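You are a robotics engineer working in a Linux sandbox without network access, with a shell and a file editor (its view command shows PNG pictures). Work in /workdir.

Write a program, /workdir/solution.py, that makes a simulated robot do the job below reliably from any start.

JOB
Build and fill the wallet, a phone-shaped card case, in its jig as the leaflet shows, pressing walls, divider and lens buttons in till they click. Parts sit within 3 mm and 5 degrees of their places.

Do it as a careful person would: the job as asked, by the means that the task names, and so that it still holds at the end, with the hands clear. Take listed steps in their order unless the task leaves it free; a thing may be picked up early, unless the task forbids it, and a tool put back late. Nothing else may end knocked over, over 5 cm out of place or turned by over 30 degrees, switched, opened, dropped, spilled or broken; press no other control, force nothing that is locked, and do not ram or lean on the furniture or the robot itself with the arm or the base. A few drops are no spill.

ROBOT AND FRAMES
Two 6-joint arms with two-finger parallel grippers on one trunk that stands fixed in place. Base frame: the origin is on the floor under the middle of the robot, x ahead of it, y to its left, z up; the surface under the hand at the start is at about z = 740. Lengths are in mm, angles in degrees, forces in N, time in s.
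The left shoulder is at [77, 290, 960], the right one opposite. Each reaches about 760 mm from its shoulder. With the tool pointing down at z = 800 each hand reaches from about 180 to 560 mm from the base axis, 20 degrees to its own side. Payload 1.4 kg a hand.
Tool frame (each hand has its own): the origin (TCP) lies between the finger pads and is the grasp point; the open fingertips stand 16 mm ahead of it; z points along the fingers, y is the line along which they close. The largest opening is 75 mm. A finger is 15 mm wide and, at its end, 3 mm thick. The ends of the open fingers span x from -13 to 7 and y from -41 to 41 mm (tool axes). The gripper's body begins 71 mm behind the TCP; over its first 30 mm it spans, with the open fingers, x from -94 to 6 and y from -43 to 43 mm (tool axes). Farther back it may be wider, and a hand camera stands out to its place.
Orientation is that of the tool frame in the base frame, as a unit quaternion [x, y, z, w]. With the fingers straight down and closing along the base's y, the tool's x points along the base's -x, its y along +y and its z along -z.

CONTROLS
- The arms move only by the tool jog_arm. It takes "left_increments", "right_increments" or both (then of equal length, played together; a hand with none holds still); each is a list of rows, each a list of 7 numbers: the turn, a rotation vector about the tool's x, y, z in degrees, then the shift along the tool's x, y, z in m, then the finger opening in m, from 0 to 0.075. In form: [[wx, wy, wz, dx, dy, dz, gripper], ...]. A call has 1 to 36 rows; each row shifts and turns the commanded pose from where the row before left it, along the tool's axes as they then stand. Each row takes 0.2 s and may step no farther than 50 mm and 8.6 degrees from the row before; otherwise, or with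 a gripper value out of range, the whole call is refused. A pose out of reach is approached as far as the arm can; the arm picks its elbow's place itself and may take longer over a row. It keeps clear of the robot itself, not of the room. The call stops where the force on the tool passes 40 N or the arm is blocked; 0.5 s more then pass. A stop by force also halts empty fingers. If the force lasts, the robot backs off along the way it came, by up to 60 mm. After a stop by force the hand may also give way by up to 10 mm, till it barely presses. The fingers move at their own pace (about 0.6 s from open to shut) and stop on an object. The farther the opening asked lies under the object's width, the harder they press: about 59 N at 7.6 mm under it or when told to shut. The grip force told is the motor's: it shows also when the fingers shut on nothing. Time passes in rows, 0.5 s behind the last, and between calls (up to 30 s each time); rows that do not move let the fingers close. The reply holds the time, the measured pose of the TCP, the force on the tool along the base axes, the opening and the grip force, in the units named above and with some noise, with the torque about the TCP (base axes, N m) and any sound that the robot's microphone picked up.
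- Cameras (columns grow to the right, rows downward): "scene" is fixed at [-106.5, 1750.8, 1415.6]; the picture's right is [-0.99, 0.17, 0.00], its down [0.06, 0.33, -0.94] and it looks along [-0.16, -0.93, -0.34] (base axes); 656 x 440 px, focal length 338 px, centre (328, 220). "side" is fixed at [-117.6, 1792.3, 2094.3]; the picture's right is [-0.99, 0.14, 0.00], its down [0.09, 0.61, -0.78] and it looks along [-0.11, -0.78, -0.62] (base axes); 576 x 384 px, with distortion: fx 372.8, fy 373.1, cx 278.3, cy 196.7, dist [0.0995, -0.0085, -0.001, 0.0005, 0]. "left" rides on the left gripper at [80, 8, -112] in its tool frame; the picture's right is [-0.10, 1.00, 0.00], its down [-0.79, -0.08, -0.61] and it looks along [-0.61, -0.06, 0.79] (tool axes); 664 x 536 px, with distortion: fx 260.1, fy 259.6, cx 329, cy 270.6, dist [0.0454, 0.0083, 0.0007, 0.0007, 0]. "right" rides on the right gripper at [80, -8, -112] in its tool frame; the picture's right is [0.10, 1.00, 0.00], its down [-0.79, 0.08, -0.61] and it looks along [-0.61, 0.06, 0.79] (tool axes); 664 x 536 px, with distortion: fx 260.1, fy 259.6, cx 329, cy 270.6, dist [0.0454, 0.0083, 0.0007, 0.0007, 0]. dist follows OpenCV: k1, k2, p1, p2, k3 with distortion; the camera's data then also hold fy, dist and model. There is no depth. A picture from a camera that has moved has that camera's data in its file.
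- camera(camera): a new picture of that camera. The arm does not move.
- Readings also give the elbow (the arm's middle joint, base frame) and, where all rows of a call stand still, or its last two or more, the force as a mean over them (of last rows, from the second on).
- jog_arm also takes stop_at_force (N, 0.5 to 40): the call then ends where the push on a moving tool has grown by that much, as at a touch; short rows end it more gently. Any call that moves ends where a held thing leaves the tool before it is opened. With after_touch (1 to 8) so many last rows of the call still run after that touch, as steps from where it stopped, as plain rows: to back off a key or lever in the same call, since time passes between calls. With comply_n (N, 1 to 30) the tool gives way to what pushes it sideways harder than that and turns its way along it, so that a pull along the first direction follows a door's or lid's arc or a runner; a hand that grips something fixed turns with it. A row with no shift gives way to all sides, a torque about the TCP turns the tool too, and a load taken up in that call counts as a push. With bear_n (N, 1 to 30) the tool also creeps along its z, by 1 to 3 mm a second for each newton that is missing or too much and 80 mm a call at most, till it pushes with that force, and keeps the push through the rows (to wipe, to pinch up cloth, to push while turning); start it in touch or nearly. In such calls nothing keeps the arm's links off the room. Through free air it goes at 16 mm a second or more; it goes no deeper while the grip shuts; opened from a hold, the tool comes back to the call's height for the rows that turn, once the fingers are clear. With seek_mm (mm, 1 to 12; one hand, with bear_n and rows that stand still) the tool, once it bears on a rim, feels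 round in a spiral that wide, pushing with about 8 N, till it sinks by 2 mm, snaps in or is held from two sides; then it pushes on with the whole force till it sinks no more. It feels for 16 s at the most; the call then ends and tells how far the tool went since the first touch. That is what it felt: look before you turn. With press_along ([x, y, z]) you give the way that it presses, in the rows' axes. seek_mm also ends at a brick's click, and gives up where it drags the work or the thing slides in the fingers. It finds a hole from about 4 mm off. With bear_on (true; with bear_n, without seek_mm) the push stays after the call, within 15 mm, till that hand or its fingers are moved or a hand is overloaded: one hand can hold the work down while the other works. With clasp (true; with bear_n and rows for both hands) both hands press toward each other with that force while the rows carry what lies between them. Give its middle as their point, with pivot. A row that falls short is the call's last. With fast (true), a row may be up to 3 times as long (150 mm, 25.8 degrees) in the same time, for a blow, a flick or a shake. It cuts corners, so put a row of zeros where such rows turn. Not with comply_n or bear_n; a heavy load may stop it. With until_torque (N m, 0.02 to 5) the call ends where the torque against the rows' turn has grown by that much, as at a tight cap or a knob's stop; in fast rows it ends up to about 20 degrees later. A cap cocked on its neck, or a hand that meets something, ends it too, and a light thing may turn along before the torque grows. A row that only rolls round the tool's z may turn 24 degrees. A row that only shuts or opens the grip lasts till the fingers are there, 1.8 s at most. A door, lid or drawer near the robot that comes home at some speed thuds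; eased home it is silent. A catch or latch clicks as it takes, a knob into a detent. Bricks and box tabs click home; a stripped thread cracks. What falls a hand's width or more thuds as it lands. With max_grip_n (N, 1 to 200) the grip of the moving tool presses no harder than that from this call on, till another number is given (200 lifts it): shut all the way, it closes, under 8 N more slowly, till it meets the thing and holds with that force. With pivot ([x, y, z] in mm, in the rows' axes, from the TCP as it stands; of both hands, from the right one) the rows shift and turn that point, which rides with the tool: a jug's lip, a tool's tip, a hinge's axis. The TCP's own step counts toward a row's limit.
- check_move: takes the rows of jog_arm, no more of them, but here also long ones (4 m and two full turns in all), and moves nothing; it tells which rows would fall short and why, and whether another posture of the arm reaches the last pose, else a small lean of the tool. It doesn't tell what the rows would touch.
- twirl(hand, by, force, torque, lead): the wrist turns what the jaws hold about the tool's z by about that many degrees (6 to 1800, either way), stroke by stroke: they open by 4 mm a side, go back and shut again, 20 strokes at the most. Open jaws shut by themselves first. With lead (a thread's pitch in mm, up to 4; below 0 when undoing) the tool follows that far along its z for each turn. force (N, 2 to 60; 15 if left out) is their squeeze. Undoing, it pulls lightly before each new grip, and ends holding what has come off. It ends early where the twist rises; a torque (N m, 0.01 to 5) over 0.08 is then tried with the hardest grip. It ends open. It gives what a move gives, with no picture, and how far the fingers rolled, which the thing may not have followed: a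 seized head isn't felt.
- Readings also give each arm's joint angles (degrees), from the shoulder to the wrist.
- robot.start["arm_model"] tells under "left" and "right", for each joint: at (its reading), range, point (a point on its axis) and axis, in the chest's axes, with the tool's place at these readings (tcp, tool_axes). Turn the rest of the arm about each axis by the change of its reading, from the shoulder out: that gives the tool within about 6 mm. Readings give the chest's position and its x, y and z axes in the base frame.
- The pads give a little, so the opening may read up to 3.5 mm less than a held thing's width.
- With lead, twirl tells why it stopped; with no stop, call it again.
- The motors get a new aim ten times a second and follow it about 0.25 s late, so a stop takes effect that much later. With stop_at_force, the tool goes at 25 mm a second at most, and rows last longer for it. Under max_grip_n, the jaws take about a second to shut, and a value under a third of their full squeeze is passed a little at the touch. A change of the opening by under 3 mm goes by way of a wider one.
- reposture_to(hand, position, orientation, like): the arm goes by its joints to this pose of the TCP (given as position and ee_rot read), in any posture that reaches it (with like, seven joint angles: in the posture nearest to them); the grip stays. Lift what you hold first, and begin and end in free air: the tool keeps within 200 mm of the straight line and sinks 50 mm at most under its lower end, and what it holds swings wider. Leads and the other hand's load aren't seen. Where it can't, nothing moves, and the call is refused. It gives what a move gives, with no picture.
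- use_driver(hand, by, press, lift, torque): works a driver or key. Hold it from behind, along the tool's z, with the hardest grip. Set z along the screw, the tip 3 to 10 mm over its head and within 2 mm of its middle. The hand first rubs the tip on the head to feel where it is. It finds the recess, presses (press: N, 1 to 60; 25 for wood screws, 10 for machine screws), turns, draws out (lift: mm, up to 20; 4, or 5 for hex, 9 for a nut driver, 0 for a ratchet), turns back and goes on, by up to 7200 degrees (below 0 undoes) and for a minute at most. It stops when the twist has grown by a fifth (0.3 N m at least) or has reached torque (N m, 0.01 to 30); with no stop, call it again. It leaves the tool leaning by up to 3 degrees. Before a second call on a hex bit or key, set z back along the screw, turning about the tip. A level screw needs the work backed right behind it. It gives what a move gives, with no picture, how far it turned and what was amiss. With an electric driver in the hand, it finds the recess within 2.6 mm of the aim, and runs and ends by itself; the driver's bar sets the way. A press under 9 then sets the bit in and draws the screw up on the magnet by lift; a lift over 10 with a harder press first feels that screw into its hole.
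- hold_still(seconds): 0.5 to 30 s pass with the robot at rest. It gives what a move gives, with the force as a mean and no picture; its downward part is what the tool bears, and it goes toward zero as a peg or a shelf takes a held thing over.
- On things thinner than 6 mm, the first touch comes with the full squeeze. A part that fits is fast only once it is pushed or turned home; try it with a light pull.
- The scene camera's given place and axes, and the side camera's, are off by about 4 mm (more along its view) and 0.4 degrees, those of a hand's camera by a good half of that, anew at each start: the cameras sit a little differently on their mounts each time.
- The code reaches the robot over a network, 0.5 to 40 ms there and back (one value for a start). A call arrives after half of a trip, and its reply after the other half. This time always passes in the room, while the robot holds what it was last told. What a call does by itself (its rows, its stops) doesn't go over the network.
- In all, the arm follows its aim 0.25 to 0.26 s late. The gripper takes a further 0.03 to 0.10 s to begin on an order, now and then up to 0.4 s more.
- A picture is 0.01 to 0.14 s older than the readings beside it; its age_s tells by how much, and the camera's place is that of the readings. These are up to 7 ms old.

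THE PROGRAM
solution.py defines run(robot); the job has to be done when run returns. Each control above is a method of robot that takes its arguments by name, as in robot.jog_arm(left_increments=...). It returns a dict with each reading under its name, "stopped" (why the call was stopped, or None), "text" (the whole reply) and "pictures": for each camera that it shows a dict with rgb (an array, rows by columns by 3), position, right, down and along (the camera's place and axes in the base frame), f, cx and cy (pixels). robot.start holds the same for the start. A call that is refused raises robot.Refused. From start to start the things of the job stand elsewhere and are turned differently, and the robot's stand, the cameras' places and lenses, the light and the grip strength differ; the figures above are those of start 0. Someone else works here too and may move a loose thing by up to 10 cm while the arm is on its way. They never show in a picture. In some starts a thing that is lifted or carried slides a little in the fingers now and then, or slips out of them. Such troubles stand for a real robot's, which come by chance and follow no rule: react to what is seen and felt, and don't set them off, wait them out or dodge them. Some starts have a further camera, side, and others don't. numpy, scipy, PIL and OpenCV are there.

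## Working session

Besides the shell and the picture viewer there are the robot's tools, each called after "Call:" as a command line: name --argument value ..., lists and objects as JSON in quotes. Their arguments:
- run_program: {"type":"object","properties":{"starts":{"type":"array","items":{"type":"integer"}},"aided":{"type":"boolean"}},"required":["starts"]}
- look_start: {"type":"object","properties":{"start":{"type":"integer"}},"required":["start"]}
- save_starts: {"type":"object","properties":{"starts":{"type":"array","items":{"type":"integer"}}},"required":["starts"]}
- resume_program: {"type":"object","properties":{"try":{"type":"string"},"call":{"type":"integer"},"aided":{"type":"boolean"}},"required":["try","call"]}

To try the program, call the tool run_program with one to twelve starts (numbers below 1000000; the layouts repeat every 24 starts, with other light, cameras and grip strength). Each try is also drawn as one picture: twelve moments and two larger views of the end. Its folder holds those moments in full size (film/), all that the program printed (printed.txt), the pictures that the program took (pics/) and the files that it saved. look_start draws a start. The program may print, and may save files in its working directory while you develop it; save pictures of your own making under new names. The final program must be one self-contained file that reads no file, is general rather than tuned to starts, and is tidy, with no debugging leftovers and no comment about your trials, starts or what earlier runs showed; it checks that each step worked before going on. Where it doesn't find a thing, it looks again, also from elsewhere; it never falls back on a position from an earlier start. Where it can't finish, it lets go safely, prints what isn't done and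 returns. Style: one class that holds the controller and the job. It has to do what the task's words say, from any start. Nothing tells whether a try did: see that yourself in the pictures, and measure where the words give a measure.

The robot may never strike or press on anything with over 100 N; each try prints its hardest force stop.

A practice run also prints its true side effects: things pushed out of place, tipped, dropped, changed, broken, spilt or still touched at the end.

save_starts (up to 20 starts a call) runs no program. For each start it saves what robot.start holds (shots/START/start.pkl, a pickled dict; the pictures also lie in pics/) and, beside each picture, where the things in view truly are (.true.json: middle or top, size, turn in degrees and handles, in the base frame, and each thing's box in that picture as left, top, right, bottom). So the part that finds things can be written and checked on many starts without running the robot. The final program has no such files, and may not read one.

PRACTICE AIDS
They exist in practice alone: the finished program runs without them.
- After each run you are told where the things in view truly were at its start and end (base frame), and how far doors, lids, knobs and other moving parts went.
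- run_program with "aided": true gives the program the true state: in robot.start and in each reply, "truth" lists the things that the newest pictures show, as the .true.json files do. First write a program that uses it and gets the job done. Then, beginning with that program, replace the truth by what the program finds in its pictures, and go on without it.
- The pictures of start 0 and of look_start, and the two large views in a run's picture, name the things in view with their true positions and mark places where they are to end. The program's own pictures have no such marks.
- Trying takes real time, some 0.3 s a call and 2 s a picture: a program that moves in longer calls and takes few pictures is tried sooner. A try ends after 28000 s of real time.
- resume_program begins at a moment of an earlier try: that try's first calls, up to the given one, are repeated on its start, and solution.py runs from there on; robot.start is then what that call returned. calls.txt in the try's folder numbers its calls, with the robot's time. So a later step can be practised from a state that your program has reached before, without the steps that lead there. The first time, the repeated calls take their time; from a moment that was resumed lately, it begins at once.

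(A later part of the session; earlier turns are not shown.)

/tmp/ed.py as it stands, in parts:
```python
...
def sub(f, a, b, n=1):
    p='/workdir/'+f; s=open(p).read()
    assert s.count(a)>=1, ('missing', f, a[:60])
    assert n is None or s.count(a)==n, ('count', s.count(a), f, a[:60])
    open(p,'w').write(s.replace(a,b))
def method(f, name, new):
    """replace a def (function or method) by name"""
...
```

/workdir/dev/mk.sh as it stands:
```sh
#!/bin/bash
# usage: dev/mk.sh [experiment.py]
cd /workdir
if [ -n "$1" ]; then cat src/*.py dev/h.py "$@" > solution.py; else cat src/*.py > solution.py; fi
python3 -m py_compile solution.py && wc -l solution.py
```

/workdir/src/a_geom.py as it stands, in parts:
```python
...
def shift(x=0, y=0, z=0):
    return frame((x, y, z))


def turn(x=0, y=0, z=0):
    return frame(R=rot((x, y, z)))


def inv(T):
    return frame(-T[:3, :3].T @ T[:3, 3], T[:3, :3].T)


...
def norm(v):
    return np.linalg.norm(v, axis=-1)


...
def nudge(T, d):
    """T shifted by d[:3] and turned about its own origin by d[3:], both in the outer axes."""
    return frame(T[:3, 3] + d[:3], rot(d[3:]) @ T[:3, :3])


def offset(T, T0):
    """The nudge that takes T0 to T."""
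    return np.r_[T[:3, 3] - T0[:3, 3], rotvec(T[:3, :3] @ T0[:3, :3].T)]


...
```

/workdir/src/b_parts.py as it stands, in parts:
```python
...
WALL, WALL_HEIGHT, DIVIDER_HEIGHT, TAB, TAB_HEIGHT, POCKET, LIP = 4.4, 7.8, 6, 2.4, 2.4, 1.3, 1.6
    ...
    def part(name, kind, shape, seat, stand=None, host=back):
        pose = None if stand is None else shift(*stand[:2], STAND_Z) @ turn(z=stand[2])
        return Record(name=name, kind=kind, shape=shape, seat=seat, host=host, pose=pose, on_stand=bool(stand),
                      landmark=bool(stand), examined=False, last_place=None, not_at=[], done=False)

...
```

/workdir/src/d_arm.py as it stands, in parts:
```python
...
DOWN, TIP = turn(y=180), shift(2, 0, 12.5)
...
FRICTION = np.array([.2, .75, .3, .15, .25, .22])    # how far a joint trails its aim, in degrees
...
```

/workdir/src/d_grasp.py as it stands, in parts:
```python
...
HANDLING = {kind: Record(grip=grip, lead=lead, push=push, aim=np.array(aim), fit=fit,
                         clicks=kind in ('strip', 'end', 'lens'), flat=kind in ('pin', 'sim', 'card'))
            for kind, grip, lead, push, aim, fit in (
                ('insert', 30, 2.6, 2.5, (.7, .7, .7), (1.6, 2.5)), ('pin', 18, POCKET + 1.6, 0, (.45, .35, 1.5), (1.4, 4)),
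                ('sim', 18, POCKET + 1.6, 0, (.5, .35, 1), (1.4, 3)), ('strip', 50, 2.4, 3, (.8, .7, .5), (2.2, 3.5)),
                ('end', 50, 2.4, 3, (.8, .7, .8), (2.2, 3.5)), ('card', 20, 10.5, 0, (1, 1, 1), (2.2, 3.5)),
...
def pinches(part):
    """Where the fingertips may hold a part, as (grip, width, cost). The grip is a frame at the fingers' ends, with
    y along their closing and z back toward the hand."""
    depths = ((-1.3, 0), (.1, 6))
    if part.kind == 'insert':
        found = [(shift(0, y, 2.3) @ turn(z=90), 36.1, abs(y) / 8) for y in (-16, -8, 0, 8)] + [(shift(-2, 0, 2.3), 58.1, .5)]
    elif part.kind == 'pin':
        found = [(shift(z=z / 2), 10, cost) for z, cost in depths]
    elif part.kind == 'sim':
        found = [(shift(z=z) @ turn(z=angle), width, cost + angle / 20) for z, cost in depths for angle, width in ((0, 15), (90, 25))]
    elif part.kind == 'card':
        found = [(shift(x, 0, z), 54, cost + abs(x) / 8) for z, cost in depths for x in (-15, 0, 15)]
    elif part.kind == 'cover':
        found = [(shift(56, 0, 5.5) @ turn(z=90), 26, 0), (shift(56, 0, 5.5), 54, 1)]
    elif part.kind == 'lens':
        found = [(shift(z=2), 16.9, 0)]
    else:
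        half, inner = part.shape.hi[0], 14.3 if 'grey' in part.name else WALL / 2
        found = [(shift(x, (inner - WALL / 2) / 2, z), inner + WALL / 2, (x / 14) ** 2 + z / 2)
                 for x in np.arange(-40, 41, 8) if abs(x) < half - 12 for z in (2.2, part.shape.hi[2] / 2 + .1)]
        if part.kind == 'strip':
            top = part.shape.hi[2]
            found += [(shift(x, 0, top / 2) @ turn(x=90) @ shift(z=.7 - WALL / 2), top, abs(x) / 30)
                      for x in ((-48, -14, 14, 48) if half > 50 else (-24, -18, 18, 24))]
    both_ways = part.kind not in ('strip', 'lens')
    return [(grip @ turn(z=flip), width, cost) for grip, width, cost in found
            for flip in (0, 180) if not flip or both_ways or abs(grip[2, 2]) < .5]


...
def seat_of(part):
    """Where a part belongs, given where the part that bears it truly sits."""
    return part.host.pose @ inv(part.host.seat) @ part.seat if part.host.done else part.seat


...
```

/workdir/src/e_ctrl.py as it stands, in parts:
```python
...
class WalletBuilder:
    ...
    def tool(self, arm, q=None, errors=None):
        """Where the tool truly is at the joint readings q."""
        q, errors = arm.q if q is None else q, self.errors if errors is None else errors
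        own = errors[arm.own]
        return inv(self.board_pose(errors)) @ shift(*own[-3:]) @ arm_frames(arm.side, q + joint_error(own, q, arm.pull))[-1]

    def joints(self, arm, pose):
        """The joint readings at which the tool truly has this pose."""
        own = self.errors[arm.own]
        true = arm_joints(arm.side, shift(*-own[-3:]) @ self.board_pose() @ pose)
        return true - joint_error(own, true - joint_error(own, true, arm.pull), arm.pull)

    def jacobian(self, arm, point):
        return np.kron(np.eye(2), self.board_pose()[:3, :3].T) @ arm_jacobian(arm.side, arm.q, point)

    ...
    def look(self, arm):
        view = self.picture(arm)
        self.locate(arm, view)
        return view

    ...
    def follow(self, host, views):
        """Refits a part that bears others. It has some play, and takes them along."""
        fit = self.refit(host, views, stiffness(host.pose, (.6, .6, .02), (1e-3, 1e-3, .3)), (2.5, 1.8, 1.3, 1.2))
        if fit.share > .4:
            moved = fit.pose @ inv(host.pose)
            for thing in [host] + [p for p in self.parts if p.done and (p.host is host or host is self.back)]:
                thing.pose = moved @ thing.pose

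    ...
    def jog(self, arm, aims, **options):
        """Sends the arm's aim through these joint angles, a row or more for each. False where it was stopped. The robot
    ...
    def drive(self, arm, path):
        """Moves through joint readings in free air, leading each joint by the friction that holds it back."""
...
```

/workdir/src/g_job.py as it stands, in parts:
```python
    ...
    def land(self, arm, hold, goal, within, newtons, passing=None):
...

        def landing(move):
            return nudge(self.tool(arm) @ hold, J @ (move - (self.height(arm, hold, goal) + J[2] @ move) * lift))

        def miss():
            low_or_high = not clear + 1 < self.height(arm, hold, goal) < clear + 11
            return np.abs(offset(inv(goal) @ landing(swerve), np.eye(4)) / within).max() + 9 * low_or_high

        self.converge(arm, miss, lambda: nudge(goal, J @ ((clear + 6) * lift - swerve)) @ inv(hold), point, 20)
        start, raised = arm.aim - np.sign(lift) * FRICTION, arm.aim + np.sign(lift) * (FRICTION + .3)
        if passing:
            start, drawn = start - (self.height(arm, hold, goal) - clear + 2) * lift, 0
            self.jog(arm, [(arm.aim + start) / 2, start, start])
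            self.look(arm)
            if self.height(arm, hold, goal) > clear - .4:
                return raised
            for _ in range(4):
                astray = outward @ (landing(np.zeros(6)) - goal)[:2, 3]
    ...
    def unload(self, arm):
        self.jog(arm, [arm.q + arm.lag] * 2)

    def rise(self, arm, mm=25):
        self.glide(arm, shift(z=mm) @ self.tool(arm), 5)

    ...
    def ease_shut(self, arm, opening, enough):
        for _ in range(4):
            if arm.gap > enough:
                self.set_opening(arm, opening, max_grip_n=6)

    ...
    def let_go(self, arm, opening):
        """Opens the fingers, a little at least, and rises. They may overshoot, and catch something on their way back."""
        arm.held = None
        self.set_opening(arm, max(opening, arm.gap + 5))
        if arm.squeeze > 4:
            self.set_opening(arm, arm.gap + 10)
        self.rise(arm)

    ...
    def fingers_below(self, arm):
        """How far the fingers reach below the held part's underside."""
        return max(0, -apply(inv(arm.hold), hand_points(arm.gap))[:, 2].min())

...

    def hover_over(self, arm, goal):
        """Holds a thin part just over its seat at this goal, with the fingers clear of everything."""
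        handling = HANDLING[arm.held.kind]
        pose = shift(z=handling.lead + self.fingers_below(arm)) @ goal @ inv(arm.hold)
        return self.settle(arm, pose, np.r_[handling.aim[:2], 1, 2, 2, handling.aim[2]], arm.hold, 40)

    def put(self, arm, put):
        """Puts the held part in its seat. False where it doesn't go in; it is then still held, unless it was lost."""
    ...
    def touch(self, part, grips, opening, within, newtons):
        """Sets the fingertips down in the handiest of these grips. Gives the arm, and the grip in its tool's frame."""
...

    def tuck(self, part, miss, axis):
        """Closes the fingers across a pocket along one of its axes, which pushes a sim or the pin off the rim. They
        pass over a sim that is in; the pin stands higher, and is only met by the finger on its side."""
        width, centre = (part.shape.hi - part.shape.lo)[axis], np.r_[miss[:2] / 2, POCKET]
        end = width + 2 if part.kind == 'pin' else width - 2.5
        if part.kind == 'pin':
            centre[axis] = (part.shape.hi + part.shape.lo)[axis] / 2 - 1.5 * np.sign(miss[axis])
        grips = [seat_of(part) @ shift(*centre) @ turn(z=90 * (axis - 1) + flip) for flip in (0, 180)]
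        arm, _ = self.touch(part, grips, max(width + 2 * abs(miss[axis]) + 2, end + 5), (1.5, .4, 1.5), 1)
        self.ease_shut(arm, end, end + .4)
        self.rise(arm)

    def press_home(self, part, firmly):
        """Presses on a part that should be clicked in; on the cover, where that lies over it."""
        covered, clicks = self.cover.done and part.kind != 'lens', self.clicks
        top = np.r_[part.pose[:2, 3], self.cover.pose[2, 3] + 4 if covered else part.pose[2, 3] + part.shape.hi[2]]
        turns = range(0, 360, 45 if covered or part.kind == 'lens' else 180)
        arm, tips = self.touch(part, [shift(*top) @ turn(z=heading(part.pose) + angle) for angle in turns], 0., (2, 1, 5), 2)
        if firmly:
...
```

```bash
cd /workdir; cat src/f_plan.py; cat dev/e20.py; cat dev/ed.py
```

```text
    # ------------------------------------------------------------ choosing how to take a part

    def loose(self, but):
        return [part for part in self.things(but)[2:] if not (part.on_stand or part.done)]

    def crowding(self, part, pose, width, spares, swept=None):
        """What it costs that the hand comes down to this pose, the best opening for it, and the loose parts that are
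        in the way of the hand or of the points swept."""
        loose, best = self.loose(part), (np.inf, width + spares[-1], [])
        fixed = [thing for thing in self.things(part) + self.scenery if not any(thing is other for other in loose)]
        for spare in spares:
            points = apply(pose, hand_points(min(width + spare, 75)))
            fingers, body = points[:-len(BODY_POINTS)], points[-len(BODY_POINTS):]
            fingers = np.vstack([fingers, fingers + (0, 0, 3), fingers + (0, 0, 8)])
            room = min(self.room(fingers, fixed), self.room(body, fixed) - 8)
            if room > -1.2:
                fingers = fingers if swept is None else np.vstack([fingers, swept])
                blockers = [other for other in loose
                            if clearance(other.shape, apply(inv(other.pose), np.vstack([fingers, body])), 3).min() < 2.5]
                cost = 4 * max(0, 1 - room / 2) ** 2 + 12 * len(blockers) + (spares[0] - spare) / 4
                best = min(best, (cost, min(width + spare, 75), blockers), key=lambda choice: choice[0])
        return best

    def swept(self, part, pose):
        """Points in the space that a part needs to rise from a pose."""
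        points = apply(pose, part.shape.points)
        inner = (points + points.mean(0)) / 2
        return np.vstack([p + (0, 0, z) for p in (points, inner, (points + inner) / 2) for z in (3, 7, 12)])

    def takings(self, part, arm, grasp):
        """The poses in which the arm could take the part with this grasp, cheapest first."""
        found = []
        for spin, (twist, cost) in itertools.product(spins(part), twists(part)):
            pose = part.pose @ spin @ grasp.grip @ twist @ grasp.hand
            cost += awkward(pose)
            if cost < 6 + min([c for c, _ in found], default=20):
                found.append((cost + self.strain(arm, pose), pose))
        return sorted([f for f in found if f[0] < np.inf], key=lambda f: f[0])[:4]

    def puttings(self, part, arm, grasp, goals):
        """The goals at which the arm could put the part with this grasp, cheapest first."""
        found = []
        for goal in (goal @ spin for goal in goals for spin in spins(part)):
            cost = awkward(goal @ inv(grasp.hold))
            if cost < np.inf:
                found.append((cost + self.strain(arm, goal @ inv(grasp.hold)), goal))
        return sorted([f for f in found if f[0] < np.inf], key=lambda f: f[0])[:4]

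    def best_taking(self, part, grasp, takings):
        best = Record(cost=np.inf)
        for cost, pose in takings:
            if cost < best.cost:
                more, opening, blockers = self.crowding(part, pose, grasp.width, (13, 7), self.swept(part, part.pose))
                if cost + more < best.cost:
                    best = Record(cost=cost + more, pose=pose, opening=opening, blockers=blockers)
        return best

    def best_putting(self, part, grasp, puttings):
        best, handling = Record(cost=np.inf), HANDLING[part.kind]
        for cost, goal in puttings:
            if cost < best.cost:
                drop = handling.lead + .2 - grasp.grip[2, 3] if handling.flat else 0
                more, opening, blockers = self.crowding(part, shift(z=drop) @ goal @ inv(grasp.hold), grasp.width,
                                                        (6,) if handling.flat else (9, 5, 3.5), self.swept(part, goal))
                if cost + more < best.cost:
                    best = Record(cost=cost + more, goal=goal, opening=opening, blockers=blockers)
        return best

    def plan(self, part, goals):
        """The best way for one arm to take a part and put it at one of the goals."""
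        options = []
        for arm, grasp in itertools.product(self.arms, grasps(part)):
            puttings = self.puttings(part, arm, grasp, goals)
            takings = puttings and self.takings(part, arm, grasp)
            if takings:
                options.append((grasp.cost + takings[0][0] + puttings[0][0], arm, grasp, takings, puttings))
        best = Record(cost=np.inf)
        for least, arm, grasp, takings, puttings in sorted(options, key=lambda option: option[0])[:80]:
            if least < best.cost:
                take, put = self.best_taking(part, grasp, takings), self.best_putting(part, grasp, puttings)
                if grasp.cost + take.cost + put.cost < best.cost:
                    best = Record(cost=grasp.cost + take.cost + put.cost, arm=arm, grasp=grasp, take=take, put=put, second=None)
        return best

    def meeting(self, arm, first, second):
        """The cost and the pose of the part at which an arm can best pass it from its grasp to the other arm's."""
        hands = [inv(grasp.hold) for grasp in (first, second)]
        giver, taker = (apply(hand, hand_points(grasp.width + 14)) for hand, grasp in zip(hands, (first, second)))
        n = len(BODY_POINTS)
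        if apart(giver, taker) < 9 or min(apart(giver[-n:], taker), apart(giver, taker[-n:])) < 24:
            return np.inf, None
        up, across = -unit(hands[0][:3, 2] + hands[1][:3, 2]), unit(hands[1][:3, 2] - hands[0][:3, 2]) * arm.side
        level = frame(R=np.array([np.cross(across, up), across, up])) @ shift(*-(hands[0] @ TIP)[:3, 3])
        options = []
        for x, angle, tilt in itertools.product((350, 420), (-40, -20, 0, 20, 40), (-20, 0, 20)):
            pose = inv(self.board_pose()) @ shift(x, 0, 830) @ turn(y=-tilt) @ turn(z=angle) @ level
            options.append((self.strain(arm, pose @ hands[0]) + self.strain(self.other(arm), pose @ hands[1])
                            + (angle / 40) ** 2 + (tilt / 20) ** 2, pose))
        return min(options, key=lambda option: option[0])

    def plan_hand_over(self, part, goals):
        """The best way for one arm to take a part and for the other to take it over and put it at one of the goals."""
        best = Record(cost=np.inf)
        for arm in self.arms if part.kind == 'strip' else ():
            lists = []
            for hand, choose, poses in ((arm, self.best_taking, self.takings), (self.other(arm), self.best_putting, self.puttings)):
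                found = [(g, poses(part, hand, g, *[goals] * (hand is not arm))) for g in grasps(part)]
                found = sorted([(g, p) for g, p in found if p], key=lambda f: f[0].cost + f[1][0][0])[:30]
                lists.append([(g, choose(part, g, p)) for g, p in found])
            pairs = [(first.cost + take.cost + second.cost + put.cost + 6, first, take, second, put)
                     for (first, take), (second, put) in itertools.product(*lists)]
            for cost, first, take, second, put in sorted(pairs, key=lambda pair: pair[0]):
                if cost + 1 >= best.cost:
                    break
                for spin in spins(part):
                    turned = Record(**{**vars(second), 'grip': spin @ second.grip, 'hold': second.hold @ inv(spin)})
                    more, pose = self.meeting(arm, first, turned)
                    if cost + more < best.cost:
                        best = Record(cost=cost + more, arm=arm, grasp=first, take=take, second=turned, meeting=pose,
                                      put=Record(**{**vars(put), 'goal': put.goal @ inv(spin)}))
        return best

    def plan_to_seat(self, part):
        way = self.plan(part, [seat_of(part)])
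        return way if way.cost < 25 else min(way, self.plan_hand_over(part, [seat_of(part)]), key=lambda w: w.cost)

    def spots(self, part):
        """Free, level places near both arms where a part could be set down, some for each way that it may be turned."""
        pitch, grid = 3., level_grid((-330, 330), (-240, 130), 3., BOARD_Z)
        ground = heights(grid.reshape(-1, 3), self.things(part) + self.scenery).reshape(grid.shape[:2]).astype(np.float32)
        base = apply(self.board_pose(), grid)
        level = (cv2.morphologyEx(ground, cv2.MORPH_GRADIENT, np.ones((3, 3))) < .5) & (ground < BOARD_Z + .5)
        level &= (base[..., 0] > 215) & ((np.abs(grid[..., 0]) > 100) | (np.abs(grid[..., 1]) > 55))
        free = cv2.distanceTransform(np.pad(level, 1).astype(np.uint8), cv2.DIST_L2, 3)[1:-1, 1:-1] * pitch
        order = np.argsort(norm(base[..., :2] - (370, 0)).ravel() - 4 * np.minimum(free, 25).ravel())
        order = order[free.ravel()[order] > 8][::3]
        attitudes = [np.eye(4), turn(x=90)] if part.kind in ('strip', 'lens') and lean(part.pose) > 50 else [np.eye(4)]
        found = []
        for attitude, angle in itertools.product(attitudes, range(0, 360, 30)):
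            pose, taken = turn(z=angle) @ attitude @ shift(*-(part.shape.lo + part.shape.hi) / 2), []
            outline = apply(pose, part.shape.points[::3])[:, :2]
            for place in grid.reshape(-1, 3)[order]:
                i, j = np.clip(((outline + place[:2] - grid[0, 0, :2]) / pitch).round().astype(int), 0, (219, 123)).T
                if free[j, i].min() > 8 and all(norm(place - other) > 90 for other in taken):
                    taken.append(place)
                    found.append(resting(part.shape, shift(*place) @ pose, [self.board], (.5 * (part.kind == 'end'), 0)))
                if len(taken) == 2:
                    break
        return found

    def plan_parking(self, part):
        """The best way to set a part down elsewhere so that it can go on to its seat from there."""
        spots, here, best = self.spots(part), (part.pose, part.on_stand), Record(cost=np.inf)
        for _ in range(10):
            way = self.plan(part, spots)
            if way.cost >= best.cost:
                break
            spots = [spot for spot in spots if not any(near(spot @ spin, way.put.goal, 60, 10) for spin in spins(part))]
            part.pose, part.on_stand = way.put.goal, False
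            onward = self.plan_to_seat(part).cost
            part.pose, part.on_stand = here
            way.cost += min(onward, 60)
            best = min(best, way, key=lambda w: w.cost)
            if onward < 25:
                break
        return best
def experiment(robot):
    w = WalletBuilder(robot); rng = np.random.default_rng(1); D = []; point = np.array((2, 0, 16.))
    for arm in w.arms:
        w.travel(arm, inv(w.board_pose()) @ shift(250, 340 * arm.side, 960) @ DOWN)
    for k, (arm, x, y, tilt) in enumerate(((w.arms[0], 500, 0, 23), (w.arms[1], 380, -100, 0))):
        centre = inv(w.board_pose()) @ shift(x, y, 800) @ turn(y=-tilt) @ DOWN
        w.travel(arm, centre); w.rock(arm, centre, point); arm.lag = np.zeros(6)
        for tag, m, amp, n in (('V0', (1, 1, 1, 1, 1, 1), (1.4, .5), 8), ('V1', (1, 0, 1, 1, 1, 1), (1.4, .5), 8), ('V2', (1, 0, 1, 1, 1, 1), (1.1, .7), 4),
                               ('V3', (1, 0, 0, 1, 1, 1), (1.1, .7), 4), ('V4', (0, 0, 0, 1, 1, 1), (1.3, .7), 4), ('V5', (.7, 0, .7, .7, .7, .7), (1, .8), 4)):
            for _ in range(15):
                pose = shift(*rng.uniform(-1, 1, 3)) @ centre; goal = w.joints(arm, pose); J = w.jacobian(arm, point)
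                if not m[1]:
                    W = J * np.array((1, 1, 1, .3, .3, 1))[:, None]; d = arm.q[1] - goal[1]; r = [0, 2, 3, 4, 5]
                    goal[r] -= np.linalg.lstsq(W[:, r], W[:, 1] * d, rcond=None)[0]; goal[1] += d
                signs = np.array(list(itertools.product((-1, 1), repeat=6))) * m
                sway = signs * (.3 * FRICTION + .25) @ J.T * (1, 1, 2, 1, 1, 1)
                swing = signs[norm(sway).argmin()] * (FRICTION + .25)
                w.jog(arm, [goal + swing * s * (-1) ** (i // 2) for i, s in enumerate(np.linspace(*amp, n))] + [goal]); arm.pull = np.zeros(6)
                D.append((tag, k, offset(w.tool(arm) @ shift(*point), pose @ shift(*point)), arm.q - goal))
        pickle.dump(D, open('D.pkl', 'wb'))
        w.travel(arm, inv(w.board_pose()) @ shift(250, 340 * arm.side, 960) @ DOWN)
import sys
def sub(f, a, b, n=1):
    p='/workdir/'+f; s=open(p).read()
    assert s.count(a)>=1, ('missing', f, a[:60])
    assert n is None or s.count(a)==n, ('count', s.count(a), f, a[:60])
    open(p,'w').write(s.replace(a,b))
def method(f, name, new):
    """replace a def (function or method) by name"""
    import re
    p='/workdir/'+f; L=open(p).read().split('\n')
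    i=[k for k,l in enumerate(L) if re.match(r'\s*def '+name+r'\(',l)]; assert len(i)==1,(name,i); i=i[0]
    ind=len(L[i])-len(L[i].lstrip()); j=i+1
    while j<len(L) and (not L[j].strip() or len(L[j])-len(L[j].lstrip())>ind): j+=1
    while not L[j-1].strip(): j-=1
    new=new.strip('\n').split('\n') if new.strip() else []
    if not new:
        while j<len(L)-1 and not L[j].strip(): j+=1
    L[i:j]=new; open(p,'w').write('\n'.join(L))
```

```bash
cd /workdir; cat src/f_find.py src/b_parts.py; cat dev/h.py dev/full.py dev/res.sh
```

```text
    # ------------------------------------------------------------ finding the parts

    def identify(self, part, pose, views):
        """The best fit of a part about a pose, over the ways that it may be rolled there."""
        centre, others = (part.shape.lo + part.shape.hi) / 2, self.things(part)
        rolls = {'strip': (0, -30, 30, -90, 90, 180), 'lens': (0, -30, 30)}.get(part.kind, (0,))
        seeds = [pose @ shift(*centre) @ turn(x=roll) @ shift(*-centre) for roll in rolls]
        seeds += [resting(part.shape, seed, others, {'strip': (0, .4), 'lens': (0, 0)}.get(part.kind, (.6, .4))) for seed in seeds]
        seeds += [part.pose] if part.pose is not None else []
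        fits = [fit_shape(part.shape, seed, views, others, (6, 4, 3, 2, 1.5, 1.2, 1.2),
                          stiffness(seed, (4, 4, 3), (8, 8 if part.kind == 'lens' else 5, 5))) for seed in seeds]
        best = max(fits, key=lambda fit: fit.share * fit.count ** .25)
        rested = resting(part.shape, best.pose, others, (0, .1) if part.kind == 'strip' else (.1, .1))
        fit = fit_shape(part.shape, rested, views, others, (2, 1.5, 1.2), stiffness(np.eye(4), (2, 2, .05), (.2, .2, 3)))
        return fit if fit.share > best.share - .1 else best

    def find(self, part, views, x=(-440, 440), y=(TABLE_EDGE, 230), tries=4):
        """The best fit of a part to what the views show in a region; its merit tells how sure that is."""
        views = [view for view in views if view and view.trust > .4]
        comparisons = [compare(view, self.things(part), self.scenery) for view in views]
        attitudes = {'lens': ((0, 1), (55, .9), (100, .6)), 'end': ((0, 1), (180, .8))}.get(part.kind, ((0, 1),))
        places = sorted([(score * likely, pose) for roll, likely in attitudes for score, pose in
                         search_shape(part.shape, turn(x=roll), comparisons, x, y, (747, 754, 761))], key=lambda place: -place[0])
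        centre, best, tried = (part.shape.lo + part.shape.hi) / 2, Record(merit=0.), []
        taken = [middle(other) for other in self.things(part)[2:] if other.kind == part.kind == 'lens'] + part.not_at
        for score, pose in places:
            spot = apply(pose, centre)
            if len(tried) == tries or score < best.merit:
                break
            if any(norm((spot - other)[:2]) < 11 for other in taken) or any(near(pose, other, 8, 30) for other in tried):
                continue
            tried.append(pose)
            showing = [view for view in views if shows(view, project(view, spot))]
            fit = self.identify(part, pose, sorted(showing, key=lambda view: norm(view.pose[:3, 3] - spot))[:3])
            fit.score, fit.merit = score, score * min(1, fit.share / .7) ** 2
            best = max(best, fit, key=lambda f: f.merit)
        return best

    def survey(self):
        """Views of the whole table from above."""
        if not self.overview:
            self.overview = [self.inspect(np.array((x * side, y, 750.)), 280)
                             for side in (-1, 1) for x, y in ((90, -105), (280, -105), (280, 75), (90, 75))]
        return self.overview

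    def take_stock(self):
        """Finds the leaflet and the parts that lie about, the large ones first."""
        views = [view for view in self.survey() if view and view.trust > .4]
        pose = search_leaflet([compare(view, self.things(), []) for view in views])
        self.scenery = [] if pose is None else [Record(shape=leaflet_shape(), pose=pose)]
        for part in sorted(self.parts, key=lambda part: (part.kind != 'end', -part.shape.hi[0])):
            if part.pose is None:
                fit = self.find(part, views)
                part.pose = fit.pose if fit.merit > .1 else None

    def lose(self, part):
        """Forgets where a part is."""
        part.last_place = part.last_place if part.pose is None else middle(part)
        part.pose, self.overview = None, []
        part.on_stand = part.landmark = part.examined = part.done = False

    def search(self, part):
        """Looks for a part round the place where it was last known, then all over the table."""
        fit, place, part.last_place = Record(merit=0.), part.last_place, None
        if place is not None:
            views = [self.inspect(np.r_[place[:2] + (x, 0), 750], 260) for x in (-60, 60)]
            fit = self.find(part, views, place[0] + (-170, 170), np.maximum(place[1] + (-170, 170), TABLE_EDGE))
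        if fit.merit < .45:
            fit = max(fit, self.find(part, self.survey()), key=lambda f: f.merit)
        part.pose = fit.pose if fit.merit > .05 else None

    def close_ups(self, place, distance=180):
        views = [self.inspect(place, distance)]
        return [view for view in views + [self.inspect(place, distance, unlike=[v for v in views if v])] if view and view.trust > .4]

    def examine(self, part):
        """Makes sure of a loose part's pose from two sides, close up."""
        for attempt in range(6):
            if part.on_stand or part.examined:
                return True
            if part.pose is None:
                self.search(part)
            if part.pose is None:
                self.overview, part.not_at = [], []
                self.find_board(self.arms[attempt % 2])
                continue
            place, reach = middle(part), np.array((-1, 1)) * (norm(part.shape.hi - part.shape.lo) / 2 + 30)
            fit = self.find(part, self.close_ups(place), place[0] + reach, place[1] + reach)
            if fit.merit > (.14 if part.kind == 'lens' else .3):
                part.pose, part.examined, part.not_at = fit.pose, True, []
            else:
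                if not part.not_at:
                    self.lose(part)
                part.pose, part.not_at = None, part.not_at + [place]
        return part.examined

    def confirm(self, part, view):
        """Checks in a new view that a part is where it was, and refines that."""
        free = ((2, 2, .1), (.2, .2, 3)) if part.on_stand else ((2, 2, .2), (.7, .7, 2))
        fit = self.refit(part, [view], stiffness(frame(R=part.pose[:3, :3] if part.on_stand else np.eye(3)), *free))
        if fit.share < .28:
            self.lose(part)
            return False
        part.pose = fit.pose
        return True


# ---------------------------------------------------------------- the kit

TABLE, GREY, DARK, WHITE = (48, 47, 53), (80, 80, 88), (57, 58, 62), (200, 202, 205)
TABLE_Z, BOARD_Z, BACK_Z, STAND_Z = 740., 749., 753.4, 756.
TABLE_EDGE = -222.
WALL, WALL_HEIGHT, DIVIDER_HEIGHT, TAB, TAB_HEIGHT, POCKET, LIP = 4.4, 7.8, 6, 2.4, 2.4, 1.3, 1.6
OUTLINE = box(0, 0, 162.2, 76.2, 11)


def board_shape():
    corner = np.array([(89.6, 46.6), (59, 46.6), (59, 38.3), (81.3, 38.3), (81.3, 16), (89.6, 16)])
    racks = [[box(-205.2, y, 115.2, 10.5), box(-237.2, y, 20.5, 3.1), box(-173.2, y, 20.5, 3.1)] for y in (92, 52)]
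    racks += [[box(-205.2, 12, 69.1, 10.5), box(-205.2, 12, 22.5, 3.1)],
              [box(-245.3, -68, 30.6, 79)], [box(-175.2, -68, 30.6, 79)]]
    return make_shape(([box(0, 0, 619.4, 248.4)], TABLE_Z, BOARD_Z, GREY),
                      *[([corner * sides], BOARD_Z, 752.5, DARK) for sides in itertools.product((-1, 1), repeat=2)],
                      *[(rings, BOARD_Z, 754, DARK) for rings in racks],
                      *[([box(150.1, y, 18.1, 18.1), box(150.1, y, 12, 12)], BOARD_Z, 754, (125, 125, 130))
                        for y in (-30, -85)])


def back_shape():
    slots = [box(x, y, 20.5, 3.1) for x in (-32, 32) for y in (-34.3, 34.3)]
    slots += [box(-77.3, 0, 3.1, 32.4), box(77.3, 15, 3.1, 12.4), box(77.3, -15, 3.1, 12.4), box(31, 0, 3.1, 22.5)]
    return make_shape(([OUTLINE, *slots, notched(54, 0, 36.7, 58.7, 7.2)], 750.8, BACK_Z, WHITE),
                      ([box(54, 0, 40, 62)], 750.7, 750.8, (166, 167, 175)),
                      ([OUTLINE], BOARD_Z, 750.7, (128, 129, 137)))


def insert_shape():
    outline = notched(0, 0, 36.1, 58.1, 7.2)
    pin = np.array([(-14.7, -25.3), (.7, -25.3), (.7, -21.25), (14.5, -21.25), (14.5, -17.95), (.7, -17.95),
                    (.7, -13.9), (-14.7, -13.9)])
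    return make_shape(([outline, box(-1.5, 17, 26.4, 16.4), box(-1.5, -2.05, 26.4, 16.4), pin], 4.7, 6, (206, 202, 184)),
                      ([box(0, -1, 32, 53)], 4.6, 4.7, (90, 86, 78)), ([outline], 0, 4.6, (206, 202, 184)))


def sim_shape(colour):
    return make_shape(([notched(0, 0, 25, 15, 3, -1)], 0, .8, colour), ([box(-4.1, 0, 10, 9.2, 1, 1)], .8, .85, (170, 135, 55)))


def pin_shape():
    return make_shape(([box(0, 0, 14, 10, 2.5, 3)], 0, 2.4, (195, 122, 75)), ([box(13, 0, 12, 1.2)], .6, 1.7, (180, 180, 185)))


def card_shape(colour):
    stripes = [box(x, 0, 5.3, 53.6) @ np.array([(1, 0), (.353, 1)]) for x in (-24, 24)]
    return make_shape(([box(0, 0, 85.6, 54, 3, 3)], 0, .8, colour), (stripes, .8, .85, WHITE))


def cover_shape():
    holes = [disc(56, y, 5.8) for y in (-12, 12)]
    return make_shape(([OUTLINE], LIP, 4, (72, 92, 142)), ([box(56, 0, 26, 54, 7, 1), *holes], 4, 10, (188, 191, 199)),
                      (holes, 4, 4.05, (56, 64, 94)), ([box(0, 0, 148, 62)], 0, LIP, (56, 64, 94)))


def strip_shape(length, height, tabs):
    return make_shape(([box(0, 0, length, WALL)], 0, height, WHITE),
                      ([box(x, 0, size, TAB) for x, size in tabs], -TAB_HEIGHT, 0, WHITE))


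def end_wall_shape(colour, tabs, shelf=0):
    """Along x like a strip, with its arms toward +y."""
    w, r, t = 36.55, 9.2, WALL
    ring = np.vstack([(w, 22.3), (w - t, 22.3), arc(w - r, r - t / 2, r - t, 0, -90, 3),
                      arc(r - w, r - t / 2, r - t, -90, -180, 3), (t - w, 22.3), (-w, 22.3),
                      arc(r - w, r - t / 2, r, 180, 270, 3), arc(w - r, r - t / 2, r, 270, 360, 3)])
    layers = [([ring], 0, WALL_HEIGHT, colour), ([box(x, 0, size, TAB) for x, size in tabs], -TAB_HEIGHT, 0, colour)]
    if shelf:
        layers.append(([box(0, (shelf + t / 2) / 2, 2 * (w - t), shelf - t / 2)], 0, 5.7, colour))
    return make_shape(*layers)


def lens_shape():
    return make_shape(([disc(0, 0, 5.7)], 7, 7.05, (42, 58, 105)), ([disc(0, 0, 8.45)], 0, 7, (60, 59, 63)),
                      ([disc(0, 0, 5.3)], -4, 0, WHITE))


def leaflet_shape():
    return make_shape(([box(0, 150, 480, 320)], -20, 8, WHITE), pitch=20)


def make_parts(back):
    """The parts in the leaflet's order, each with its seat, its stand on the board, and the part that the seat is on."""
    def part(name, kind, shape, seat, stand=None, host=back):
        pose = None if stand is None else shift(*stand[:2], STAND_Z) @ turn(z=stand[2])
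        return Record(name=name, kind=kind, shape=shape, seat=seat, host=host, pose=pose, on_stand=bool(stand),
                      landmark=bool(stand), examined=False, last_place=None, not_at=[], done=False)

    long_wall, lens = strip_shape(109, WALL_HEIGHT, ((-32, 19.8), (32, 19.8))), lens_shape()
    insert = part('insert', 'insert', insert_shape(), shift(53.8, 0, 750.8), (0, 84, 90))
    cover = part('cover', 'cover', cover_shape(), shift(0, 0, BACK_Z + WALL_HEIGHT - LIP), (203, 80, 0))
    return [insert,
            part('red sim', 'sim', sim_shape((170, 82, 70)), insert.seat @ shift(-1.5, 17, 4.7), (-55, -88, 0), insert),
            part('green sim', 'sim', sim_shape((78, 135, 92)), insert.seat @ shift(-1.5, -2.05, 4.7), (0, -88, 0), insert),
            part('eject pin', 'pin', pin_shape(), insert.seat @ shift(-7, -19.6, 4.7), (51.4, -88, 0), insert),
            part('divider', 'strip', strip_shape(63, DIVIDER_HEIGHT, ((0, 21.8),)), shift(31, 0, BACK_Z) @ turn(z=90)),
            part('far long wall', 'strip', long_wall, shift(0, 34.3, BACK_Z)),
            part('near long wall', 'strip', long_wall, shift(0, -34.3, BACK_Z)),
            part('grey end wall', 'end', end_wall_shape((128, 129, 137), ((0, 31.7),), 14.3),
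                 shift(-77.3, 0, BACK_Z) @ turn(z=-90)),
            part('white end wall', 'end', end_wall_shape(WHITE, ((-15, 11.7), (15, 11.7))),
                 shift(77.3, 0, BACK_Z) @ turn(z=90)),
            part('yellow card', 'card', card_shape((208, 180, 80)), shift(-17, 0, BACK_Z), (250, -92, 0)),
            part('purple card', 'card', card_shape((112, 78, 148)), shift(-17, 0, BACK_Z + .8), (250, -12, 0)),
            cover,
            part('far lens', 'lens', lens, cover.seat @ shift(56, 12, 10), host=cover),
            part('near lens', 'lens', lens, cover.seat @ shift(56, -12, 10), host=cover)]


# ================================================================ dev harness
import pickle, time, os, sys, traceback
np.set_printoptions(suppress=True, linewidth=200, precision=2)
LOG = []; FITS = 'fits'; CAP = 260
def log(*a):
    LOG.append(' '.join(str(x) for x in a))
    with open('live.txt', 'a') as f: f.write(LOG[-1] + '\n')
class Proxy:
    def __init__(s, robot):
        s.r = robot; s.start = robot.start; s.Refused = robot.Refused; s.calls = []; s.limit = 9999; s.truth = robot.start.get('truth')
    def __getattr__(s, name):
        def call(**kw):
            if len(s.calls) > s.limit: raise RuntimeError('CAP')
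            t = time.time(); r = getattr(s.r, name)(**kw)
            if r.get('truth'): s.truth = r['truth']
            s.calls.append((name, kw, {k: ({c: {a: b for a, b in p.items() if a != 'rgb'} for c, p in v.items()} if k == 'pictures' else v) for k, v in r.items()}, time.time() - t))
            return r
        return call
def odd(text):
    return [l for l in text.split('\n') if l and not l.startswith(('left_', 'right_', 'clock', 'chest', 'right joints', 'left joints', 'truth'))]
class Dev(WalletBuilder):
    def n(s): return len(s.robot.calls) + getattr(s, 'before', 0)
    def jog(s, arm, aims, **o):
        ok = super().jog(arm, aims, **o)
        log(s.n(), 'jog', arm.name[0], len(aims), o or '', 'tip', (s.tool(arm) @ TIP)[:3, 3], 'F', np.array(s.reply[arm.name + '_force']), 'gap', arm.gap, s.reply[arm.name + '_finger_force'], s.reply['stopped'] or '', *odd(s.reply['text']))
        return ok
    def locate(s, arm, view, *a):
        g = s.tool(arm); super().locate(arm, view, *a)
        log(s.n(), 'look', arm.name[0], 'trust %.2f' % view.trust, 'innov', offset(s.tool(arm) @ TIP, g @ TIP))
    def converge(s, arm, miss, *a):
        n = s.n(); ok = super().converge(arm, miss, *a)
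        log('   converge', ok, s.n() - n, '%.2f' % miss())
        return ok
    def refit(s, part, views, *a, **k):
        f = super().refit(part, views, *a, **k)
        log('   refit', part.name, len(views), 'share %.2f n %d' % (f.share, f.count), 'moved', offset(f.pose, part.pose))
        for v in views: s.draw(v, [f], part.name, part)
        return f
    def find(s, part, views, *a, **k):
        f = super().find(part, views, *a, **k)
        if not f.merit: log('>> find', s.n(), part.name, 'NONE'); return f
        c = apply(f.pose, (part.shape.lo + part.shape.hi) / 2)
        log('>> find', s.n(), part.name, len(views), '%.2f/%.2f' % (f.score, f.share), 'lean %.0f' % lean(f.pose), c.round(), s.near_truth(part, f.pose) or '')
        for v in sorted([v for v in views if v], key=lambda v: norm(v.pose[:3, 3] - c))[:2]: s.draw(v, [f], part.name, part)
        return f
    def lose(s, part): log('>> LOSE', s.n(), part.name); super().lose(part)
    def sight(s, part):
        m = super().sight(part); t = s.near_truth(part, part.seat); log('>> sight', s.n(), m, t or '')
        if part.kind in ('sim', 'pin'):
            vs = [{k: x for k, x in vars(v).items() if k != 'image'} for v in s.last_views]
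            pickle.dump((vs, [p is part for p in s.parts].index(True), [p.pose for p in s.parts], s.back.pose, [p.done for p in s.parts], t, m), open('case_%d.pkl' % s.n(), 'wb'))
        s.last_views = None
        return m
    def follow(s, host, views):
        p = host.pose; super().follow(host, views); log('>> follow', s.n(), host.name, misplaced_(host.pose, host.seat))
    def tuck(s, part, *a): log('>> TUCK', s.n(), a[1]); super().tuck(part, *a)
    def rub(s, part, *a): log('>> RUB', s.n(), part.name, *a); super().rub(part, *a)
    def park(s, part): log('>> PARK', s.n(), part.name); super().park(part)
    def lay_aside(s, arm): log('>> ASIDE', s.n()); super().lay_aside(arm)
    def hand_over(s, way): log('>> HANDOVER', s.n()); r = super().hand_over(way); log('>> handed', s.n(), r and r.name); return r
    def calibrate(s, arm): r = super().calibrate(arm); log('>> calib', s.n(), r, offset(arm.mount, arm.given_mount)); return r
    def near_truth(s, part, pose):
        c = apply(s.board_pose() @ pose, (part.shape.lo + part.shape.hi) / 2)
        ts = [t for t in s.robot.truth or [] if TRUE_NAME(part) in t['name']]
        t = min(ts, key=lambda t: norm(t['centre'] - c), default=None)
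        return t and (t['centre'], t['yaw'], t['tilt'])
    def take(s, part, way):
        log('>> TAKE', s.n(), part.name, way.arm.name, 'cost %.1f' % way.cost, 'open %.0f %.0f' % (way.take.opening, way.put.opening), 'grip', way.grasp.grip[:3, 3], 'tilt %.0f' % lean(way.grasp.hand @ DOWN), 'H' if way.second else '')
        ok = super().take(part, way); log('>> took', s.n(), ok, 'gap', way.arm.gap, offset(way.arm.hold @ way.grasp.grip, way.grasp.hold @ way.grasp.grip) if ok else '')
        return ok
    def measure(s, arm, *a):
        h, part = arm.hold, arm.held; ok = super().measure(arm, *a); log('>> measure', s.n(), ok, *a, 'changed', offset(arm.hold @ arm.grasp.grip, h @ arm.grasp.grip))
        return ok
    def close_ups(s, *a):
        s.last_views = None; v = super().close_ups(*a); s.last_views = v; return v
    def land(s, arm, hold, goal, *a):
        n = s.n(); r = super().land(arm, hold, goal, *a); s.landed = goal if arm.held else None; log('>> land', n, s.n(), 'Fz', s.reply[arm.name + '_force'][2], 'clicks', s.clicks, s.pops, offset(inv(goal) @ s.tool(arm) @ hold, np.eye(4))[:3])
        return r
    def review(s): log('>> REVIEW', s.n()); s.robot.limit = len(s.robot.calls) + CAP; super().review(); s.last_views = None
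    def press_home(s, part, *a): log('>> PRESS', s.n(), part.name); super().press_home(part, *a)
    def hover_over(s, arm, goal):
        n = s.n(); ok = super().hover_over(arm, goal); log('>> hover', n, s.n(), ok, misplaced(arm.held, goal)); return ok
    def look(s, arm):
        v = super().look(arm)
        if getattr(s, 'landed', None) is not None and arm.held: log('>>    at', misplaced(arm.held, s.landed))
        s.landed = None
        return v
    def install(s, part):
        s.last_views = None; s.robot.limit = len(s.robot.calls) + CAP; s.keep('k%d' % [p is part for p in s.parts].index(True)); ok = super().install(part)
        log('>> DONE' if ok else '>> FAILED', s.n(), part.name, s.near_truth(part, part.seat) or '', 'clock', s.reply['clock']); return ok
    def draw(s, view, fits, name, part=None):
        k = 3; c = project(view, apply(fits[0].pose, (fits[0].shape.lo + fits[0].shape.hi) / 2))
        pts = project(view, apply(fits[0].pose, fits[0].shape.points)); w = int(np.clip(np.abs(pts - c).max() + 15, 45, 200)); k = 170 / w
        M = np.array([[k, 0, -(c[0] - w) * k], [0, k, -(c[1] - .8 * w) * k]])
        im = cv2.warpAffine(((view.rgb / 255.) ** .8 * 255).astype(np.uint8), M, (340, 272), flags=cv2.INTER_CUBIC)
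        for f in fits:
            e = visible_edges(view, f, [t for t in s.things() if t is not part])
            for p in project(view, apply(f.pose, e.points)) @ M[:, :2].T + M[:, 2]:
                cv2.circle(im, (int(p[0] * 8), int(p[1] * 8)), 5, (255, 0, 0), -1, cv2.LINE_AA, 3)
        cv2.putText(im, '%d %s %.2f' % (s.n(), name, fits[0].share), (3, 14), 0, .45, (255, 255, 0))
        os.makedirs(FITS, exist_ok=True); cv2.imwrite('%s/%04d_%d.jpg' % (FITS, s.n(), len(LOG)), im[..., ::-1], [1, 93])
    def keep(s, name):
        r = s.robot; s.robot = None
        pickle.dump((s.__dict__, len(r.calls) + getattr(s, 'before', 0)), open(name + '.pkl', 'wb')); s.robot = r
        log('KEEP', name, len(r.calls) + getattr(s, 'before', 0))
    def load(s, path):
        r = s.robot; d, n = pickle.load(open(path, 'rb')); s.__dict__.update(d); s.robot = r; s.before = n
    def true(s, name):
        out = []
        for t in s.robot.truth:
            if name in t['name']: out.append(t)
        return out
def run(robot):
    p = Proxy(robot); t0 = time.time()
    try:
        experiment(p)
    except Exception:
        log(traceback.format_exc()); print(traceback.format_exc()[-300:])
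    open('log.txt', 'w').write('\n'.join(LOG) + '\n')
    pickle.dump(({k: ({c: {a: b for a, b in q.items() if a != 'rgb'} for c, q in v.items()} if k == 'pictures' else v) for k, v in p.start.items()}, p.calls), open('calls.pkl', 'wb'))
    print('calls', len(p.calls), 'real %.0f s' % (time.time() - t0), 'in calls %.0f s' % sum(c[3] for c in p.calls))
def resumed(robot, path):
    w = Dev.__new__(Dev); w.robot = robot; w.load('/workdir/runs/' + path + '.pkl'); w.note(robot.start); return w
def misplaced_(a, b): return offset(inv(b) @ a, np.eye(4))[[0, 1, 5]]
def TRUE_NAME(part): return {'strip': 'divider' if 'div' in part.name else 'long wall', 'lens': 'lens', 'cover': 'cover', 'insert': 'insert', 'pin': 'eject'}.get(part.kind, ' '.join(part.name.split()[:2]).replace(' card', ' travel'))
def experiment(robot):
    if not RESUME: return Dev(robot).work()
    w = resumed(robot, RESUME)
    for part in w.parts[FIRST:LAST]:
        if not w.install(part): log('>> FAILED', part.name); break
#!/bin/bash
# usage: dev/res.sh RUN [from] : compact story of a run
for d in /workdir/runs/$1*; do echo "== $(basename $d)"; grep -E "took.*False|>> +at |sight|DONE|FAIL|RUB|TUCK|LOSE|PARK|ASIDE|HANDOVER|handed|Error|pop|snap|PRESS|REVIEW" $d/live.txt | python3 -c "
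import sys,re
out=[]
for l in sys.stdin:
    l=re.sub(r'\s+',' ',l).strip().replace('>> ','').replace('[ ','[').replace(' ]',']').replace('.0,',',').replace('.0]',']')
    if 'heard' in l: l=l.split()[0]+' '+l[l.index('heard')+7:].upper()
    elif l.startswith('at'): l='at['+' '.join('%.1f'%float(x) for x in re.findall(r'-?\d+\.?\d*',l)[:3])+']'
    elif l.startswith('sight') and 'None' not in l:
        v=re.findall(r'-?\d+\.?\d*',l); l='sight%s[%.1f %.1f %.1f|%.0f %.0f %.0f]t%s'%(v[0],*map(float,v[1:7]),v[-1] if len(v)>7 else '')
    elif l.startswith(('DONE','FAILED')): l=re.sub(r' \(.*| clock.*','',l)+'\n'
    out.append(l)
print(' '.join(out).replace('\n ','\n').strip()[:${2:-3000}])
"; done
```

```bash
cd /workdir; cp -r src /tmp/src_bak_0816; cat > /tmp/p.py <<'EOF'
exec(open('/workdir/dev/ed.py').read())
method('src/e_ctrl.py','rock','''
    def rock(self, arm, goal, point):
        """Goes to joint readings nearby. The joints stick and slip, so they are rocked to rest, in the way that moves
        this point of the tool least. The shoulder would sway it too far: it stays stuck, or else all are just driven."""
        if abs(goal[1] - arm.q[1]) > .01:
            moved = self.drive(arm, [(arm.q + goal) / 2, goal])
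        else:
            signs = np.array(list(itertools.product((-1, 1), repeat=6))) * (1, 0, 1, 1, 1, 1)
            sway = signs * (.3 * FRICTION + .25) @ self.jacobian(arm, point).T * (1, 1, 2, 1, 1, 1)
            swing, arm.pull = signs[norm(sway).argmin()] * (FRICTION + .25), np.zeros(6)
            moved = self.jog(arm, [goal + arm.lag + size * swing for size in (.7, .65, -.6, -.55, 0)])
        if moved:
            arm.lag = np.clip(arm.lag + .15 * np.clip(goal - arm.q, -.6, .6), -.6, .6)
''')
method('src/e_ctrl.py','converge','''
    def converge(self, arm, miss, goal, point, tries, host=None):
        """Rocks toward goal() till a picture confirms that miss() is under 1; it asks a little less with each try.
        The pictures also show whether the host of the goal has moved."""
        for attempt in range(1, tries + 1):
            self.rock(arm, goal(), point)
            if miss() < 1 + attempt / tries / 2 and not arm.pull.any() or attempt == tries:
                view = self.look(arm)
                if host:
                    self.follow(host, [view])
                if miss() < 1 + attempt / tries / 2:
                    return True
        return miss() < 2
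''')
method('src/e_ctrl.py','settle','''
    def settle(self, arm, pose, within, hold=TIP, tries=24, host=None):
        """Brings the tool to a pose, a frame on it within so many mm along the board's axes and degrees about them.
        The other joints make up for a shoulder that is stuck a little off."""
        base, others = host or self.board, [0, 2, 3, 4, 5]
        relative = inv(base.pose) @ pose

        def miss():
            return np.abs(offset(self.tool(arm) @ hold, base.pose @ relative @ hold) / within).max()

        def goal():
            q, J = self.joints(arm, base.pose @ relative), self.jacobian(arm, hold[:3, 3]) * np.c_[[1, 1, 1, .3, .3, 1]]
            if abs(arm.q[1] - q[1]) > .6:
                return self.joints(arm, shift(z=1.5) @ base.pose @ relative)
            q[others] -= np.linalg.lstsq(J[:, others], J[:, 1] * (arm.q[1] - q[1]), rcond=None)[0]
            return np.r_[q[0], arm.q[1], q[2:]]

        return self.converge(arm, miss, goal, hold[:3, 3], tries, host)
''')
sub('src/g_job.py','''        self.converge(arm, miss, lambda: nudge(goal, J @ ((clear + 6) * lift - swerve)) @ inv(hold), point, 20)
''','''        def lined_up():
            q = self.joints(arm, goal @ inv(hold)) - swerve
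            over = (arm.q[1] - q[1]) / lift[1]
            return q + lift * (over if clear + 2.5 < over < clear + 9.5 else clear + 6)

        self.converge(arm, miss, lined_up, point, 20)
''')
method('src/g_job.py','hover_over','''
    def hover_over(self, arm, goal):
        """Holds a thin part just over its seat at this goal, with the fingers clear of everything."""
        handling = HANDLING[arm.held.kind]
        pose = shift(z=handling.lead + self.fingers_below(arm)) @ goal @ inv(arm.hold)
        return self.settle(arm, pose, np.r_[handling.aim[:2], 1.5, 2.5, 2.5, handling.aim[2]], arm.hold, 40, arm.held.host)
''')
method('src/g_job.py','tuck','''
    def tuck(self, part, miss, axis):
        """Closes the fingers across a pocket along one of its axes, which pushes a sim or the pin off the rim. They
        pass over a sim that is in. What stays higher is only met by the finger on its side."""
        width, centre = (part.shape.hi - part.shape.lo)[axis], np.r_[miss[:2] / 2, POCKET]
        end = width - 2.5
        if part.kind == 'pin' or miss[2] > .95:
            end, centre[axis] = width + 2, (part.shape.hi + part.shape.lo)[axis] / 2 - 1.5 * np.sign(miss[axis])
        grips = [seat_of(part) @ shift(*centre) @ turn(z=90 * (axis - 1) + flip) for flip in (0, 180)]
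        opening = max(width + 2 * abs(miss[axis] + (part.shape.hi + part.shape.lo)[axis] / 2 - centre[axis]) + 2, end + 5)
        arm, _ = self.touch(part, grips, opening, (1.5, .4, 1.5), 1)
        self.ease_shut(arm, end, end + .4)
        if arm.squeeze > 3:
            self.unload(arm)
            self.let_go(arm, 0)
        else:
            self.rise(arm)
''')
sub('src/d_grasp.py','depths = ((-1.3, 0), (.1, 6))','depths = ((-1.3, 0), (.1, 6)) if part.on_stand else ((.1, 6),)')
sub('src/d_grasp.py','POCKET + 1.6','POCKET + 2.5',2)
EOF
python3 /tmp/p.py; sed -n 1,136p src/d_arm.py | grep -n "FRICTION\|SPRING\|def " ; grep -n "def tuck" -A16 src/g_job.py | head -5
```

```text
8:FRICTION = np.array([.2, .75, .3, .15, .25, .22])    # how far a joint trails its aim, in degrees
9:SPRING = np.radians([80, 80, 80, 10, 10, 10])        # N m for each degree that it is held back
17:def arm_frames(side, q):
26:def arm_jacobian(side, q, point):
34:def read_joints(side, angles, position):
41:def arm_joints(side, T):
56:def joint_room(q):
61:def joint_error(errors, q, pull):
73:def finger_edges(gap):
82:def fit_mount(mount, shots):
101:def finger_points():
115:def hand_points(gap):
121:def arm_spine(side, q):
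128:def in_trunk(points):
133:def meets_trunk(side, q):
292:    def tuck(self, part, miss, axis):
293-        """Closes the fingers across a pocket along one of its axes, which pushes a sim or the pin off the rim. They
294-        pass over a sim that is in. What stays higher is only met by the finger on its side."""
295-        width, centre = (part.shape.hi - part.shape.lo)[axis], np.r_[miss[:2] / 2, POCKET]
296-        end = width - 2.5
```

```bash
cd /workdir; cat > /tmp/p.py <<'EOF'
exec(open('/workdir/dev/ed.py').read())
method('src/g_job.py','tuck','''
    def tuck(self, part, miss, axis):
        """Closes the fingers across a pocket along one of its axes, which pushes a sim or the pin off the rim. They
        pass over a sim that is in. What stays higher is only met by the finger on its side."""
        width, centre = (part.shape.hi - part.shape.lo)[axis], np.r_[miss[:2] / 2, POCKET]
        end, opening = width - 2.5, width + 2 * abs(miss[axis]) + 2.5
        if part.kind == 'pin' or miss[2] > .95:
            centre[axis] = (part.shape.hi + part.shape.lo)[axis] / 2 - 1.5 * np.sign(miss[axis])
            end, opening = width + 2, opening + 3
        grips = [seat_of(part) @ shift(*centre) @ turn(z=90 * (axis - 1) + flip) for flip in (0, 180)]
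        arm, _ = self.touch(part, grips, opening, (1.5, .4, 1.5), 1)
        self.ease_shut(arm, end, end + .4)
        if arm.squeeze > 3:
            self.unload(arm)
            self.let_go(arm, 0)
        else:
            self.rise(arm)
''')
EOF
python3 /tmp/p.py; cat /tmp/cfg.py; echo "RESUME, FIRST, LAST = None, 0, 14" > /tmp/cfg.py; dev/mk.sh dev/full.py /tmp/cfg.py
```

```text
RESUME, FIRST, LAST = None, 0, 14
2139 solution.py
```

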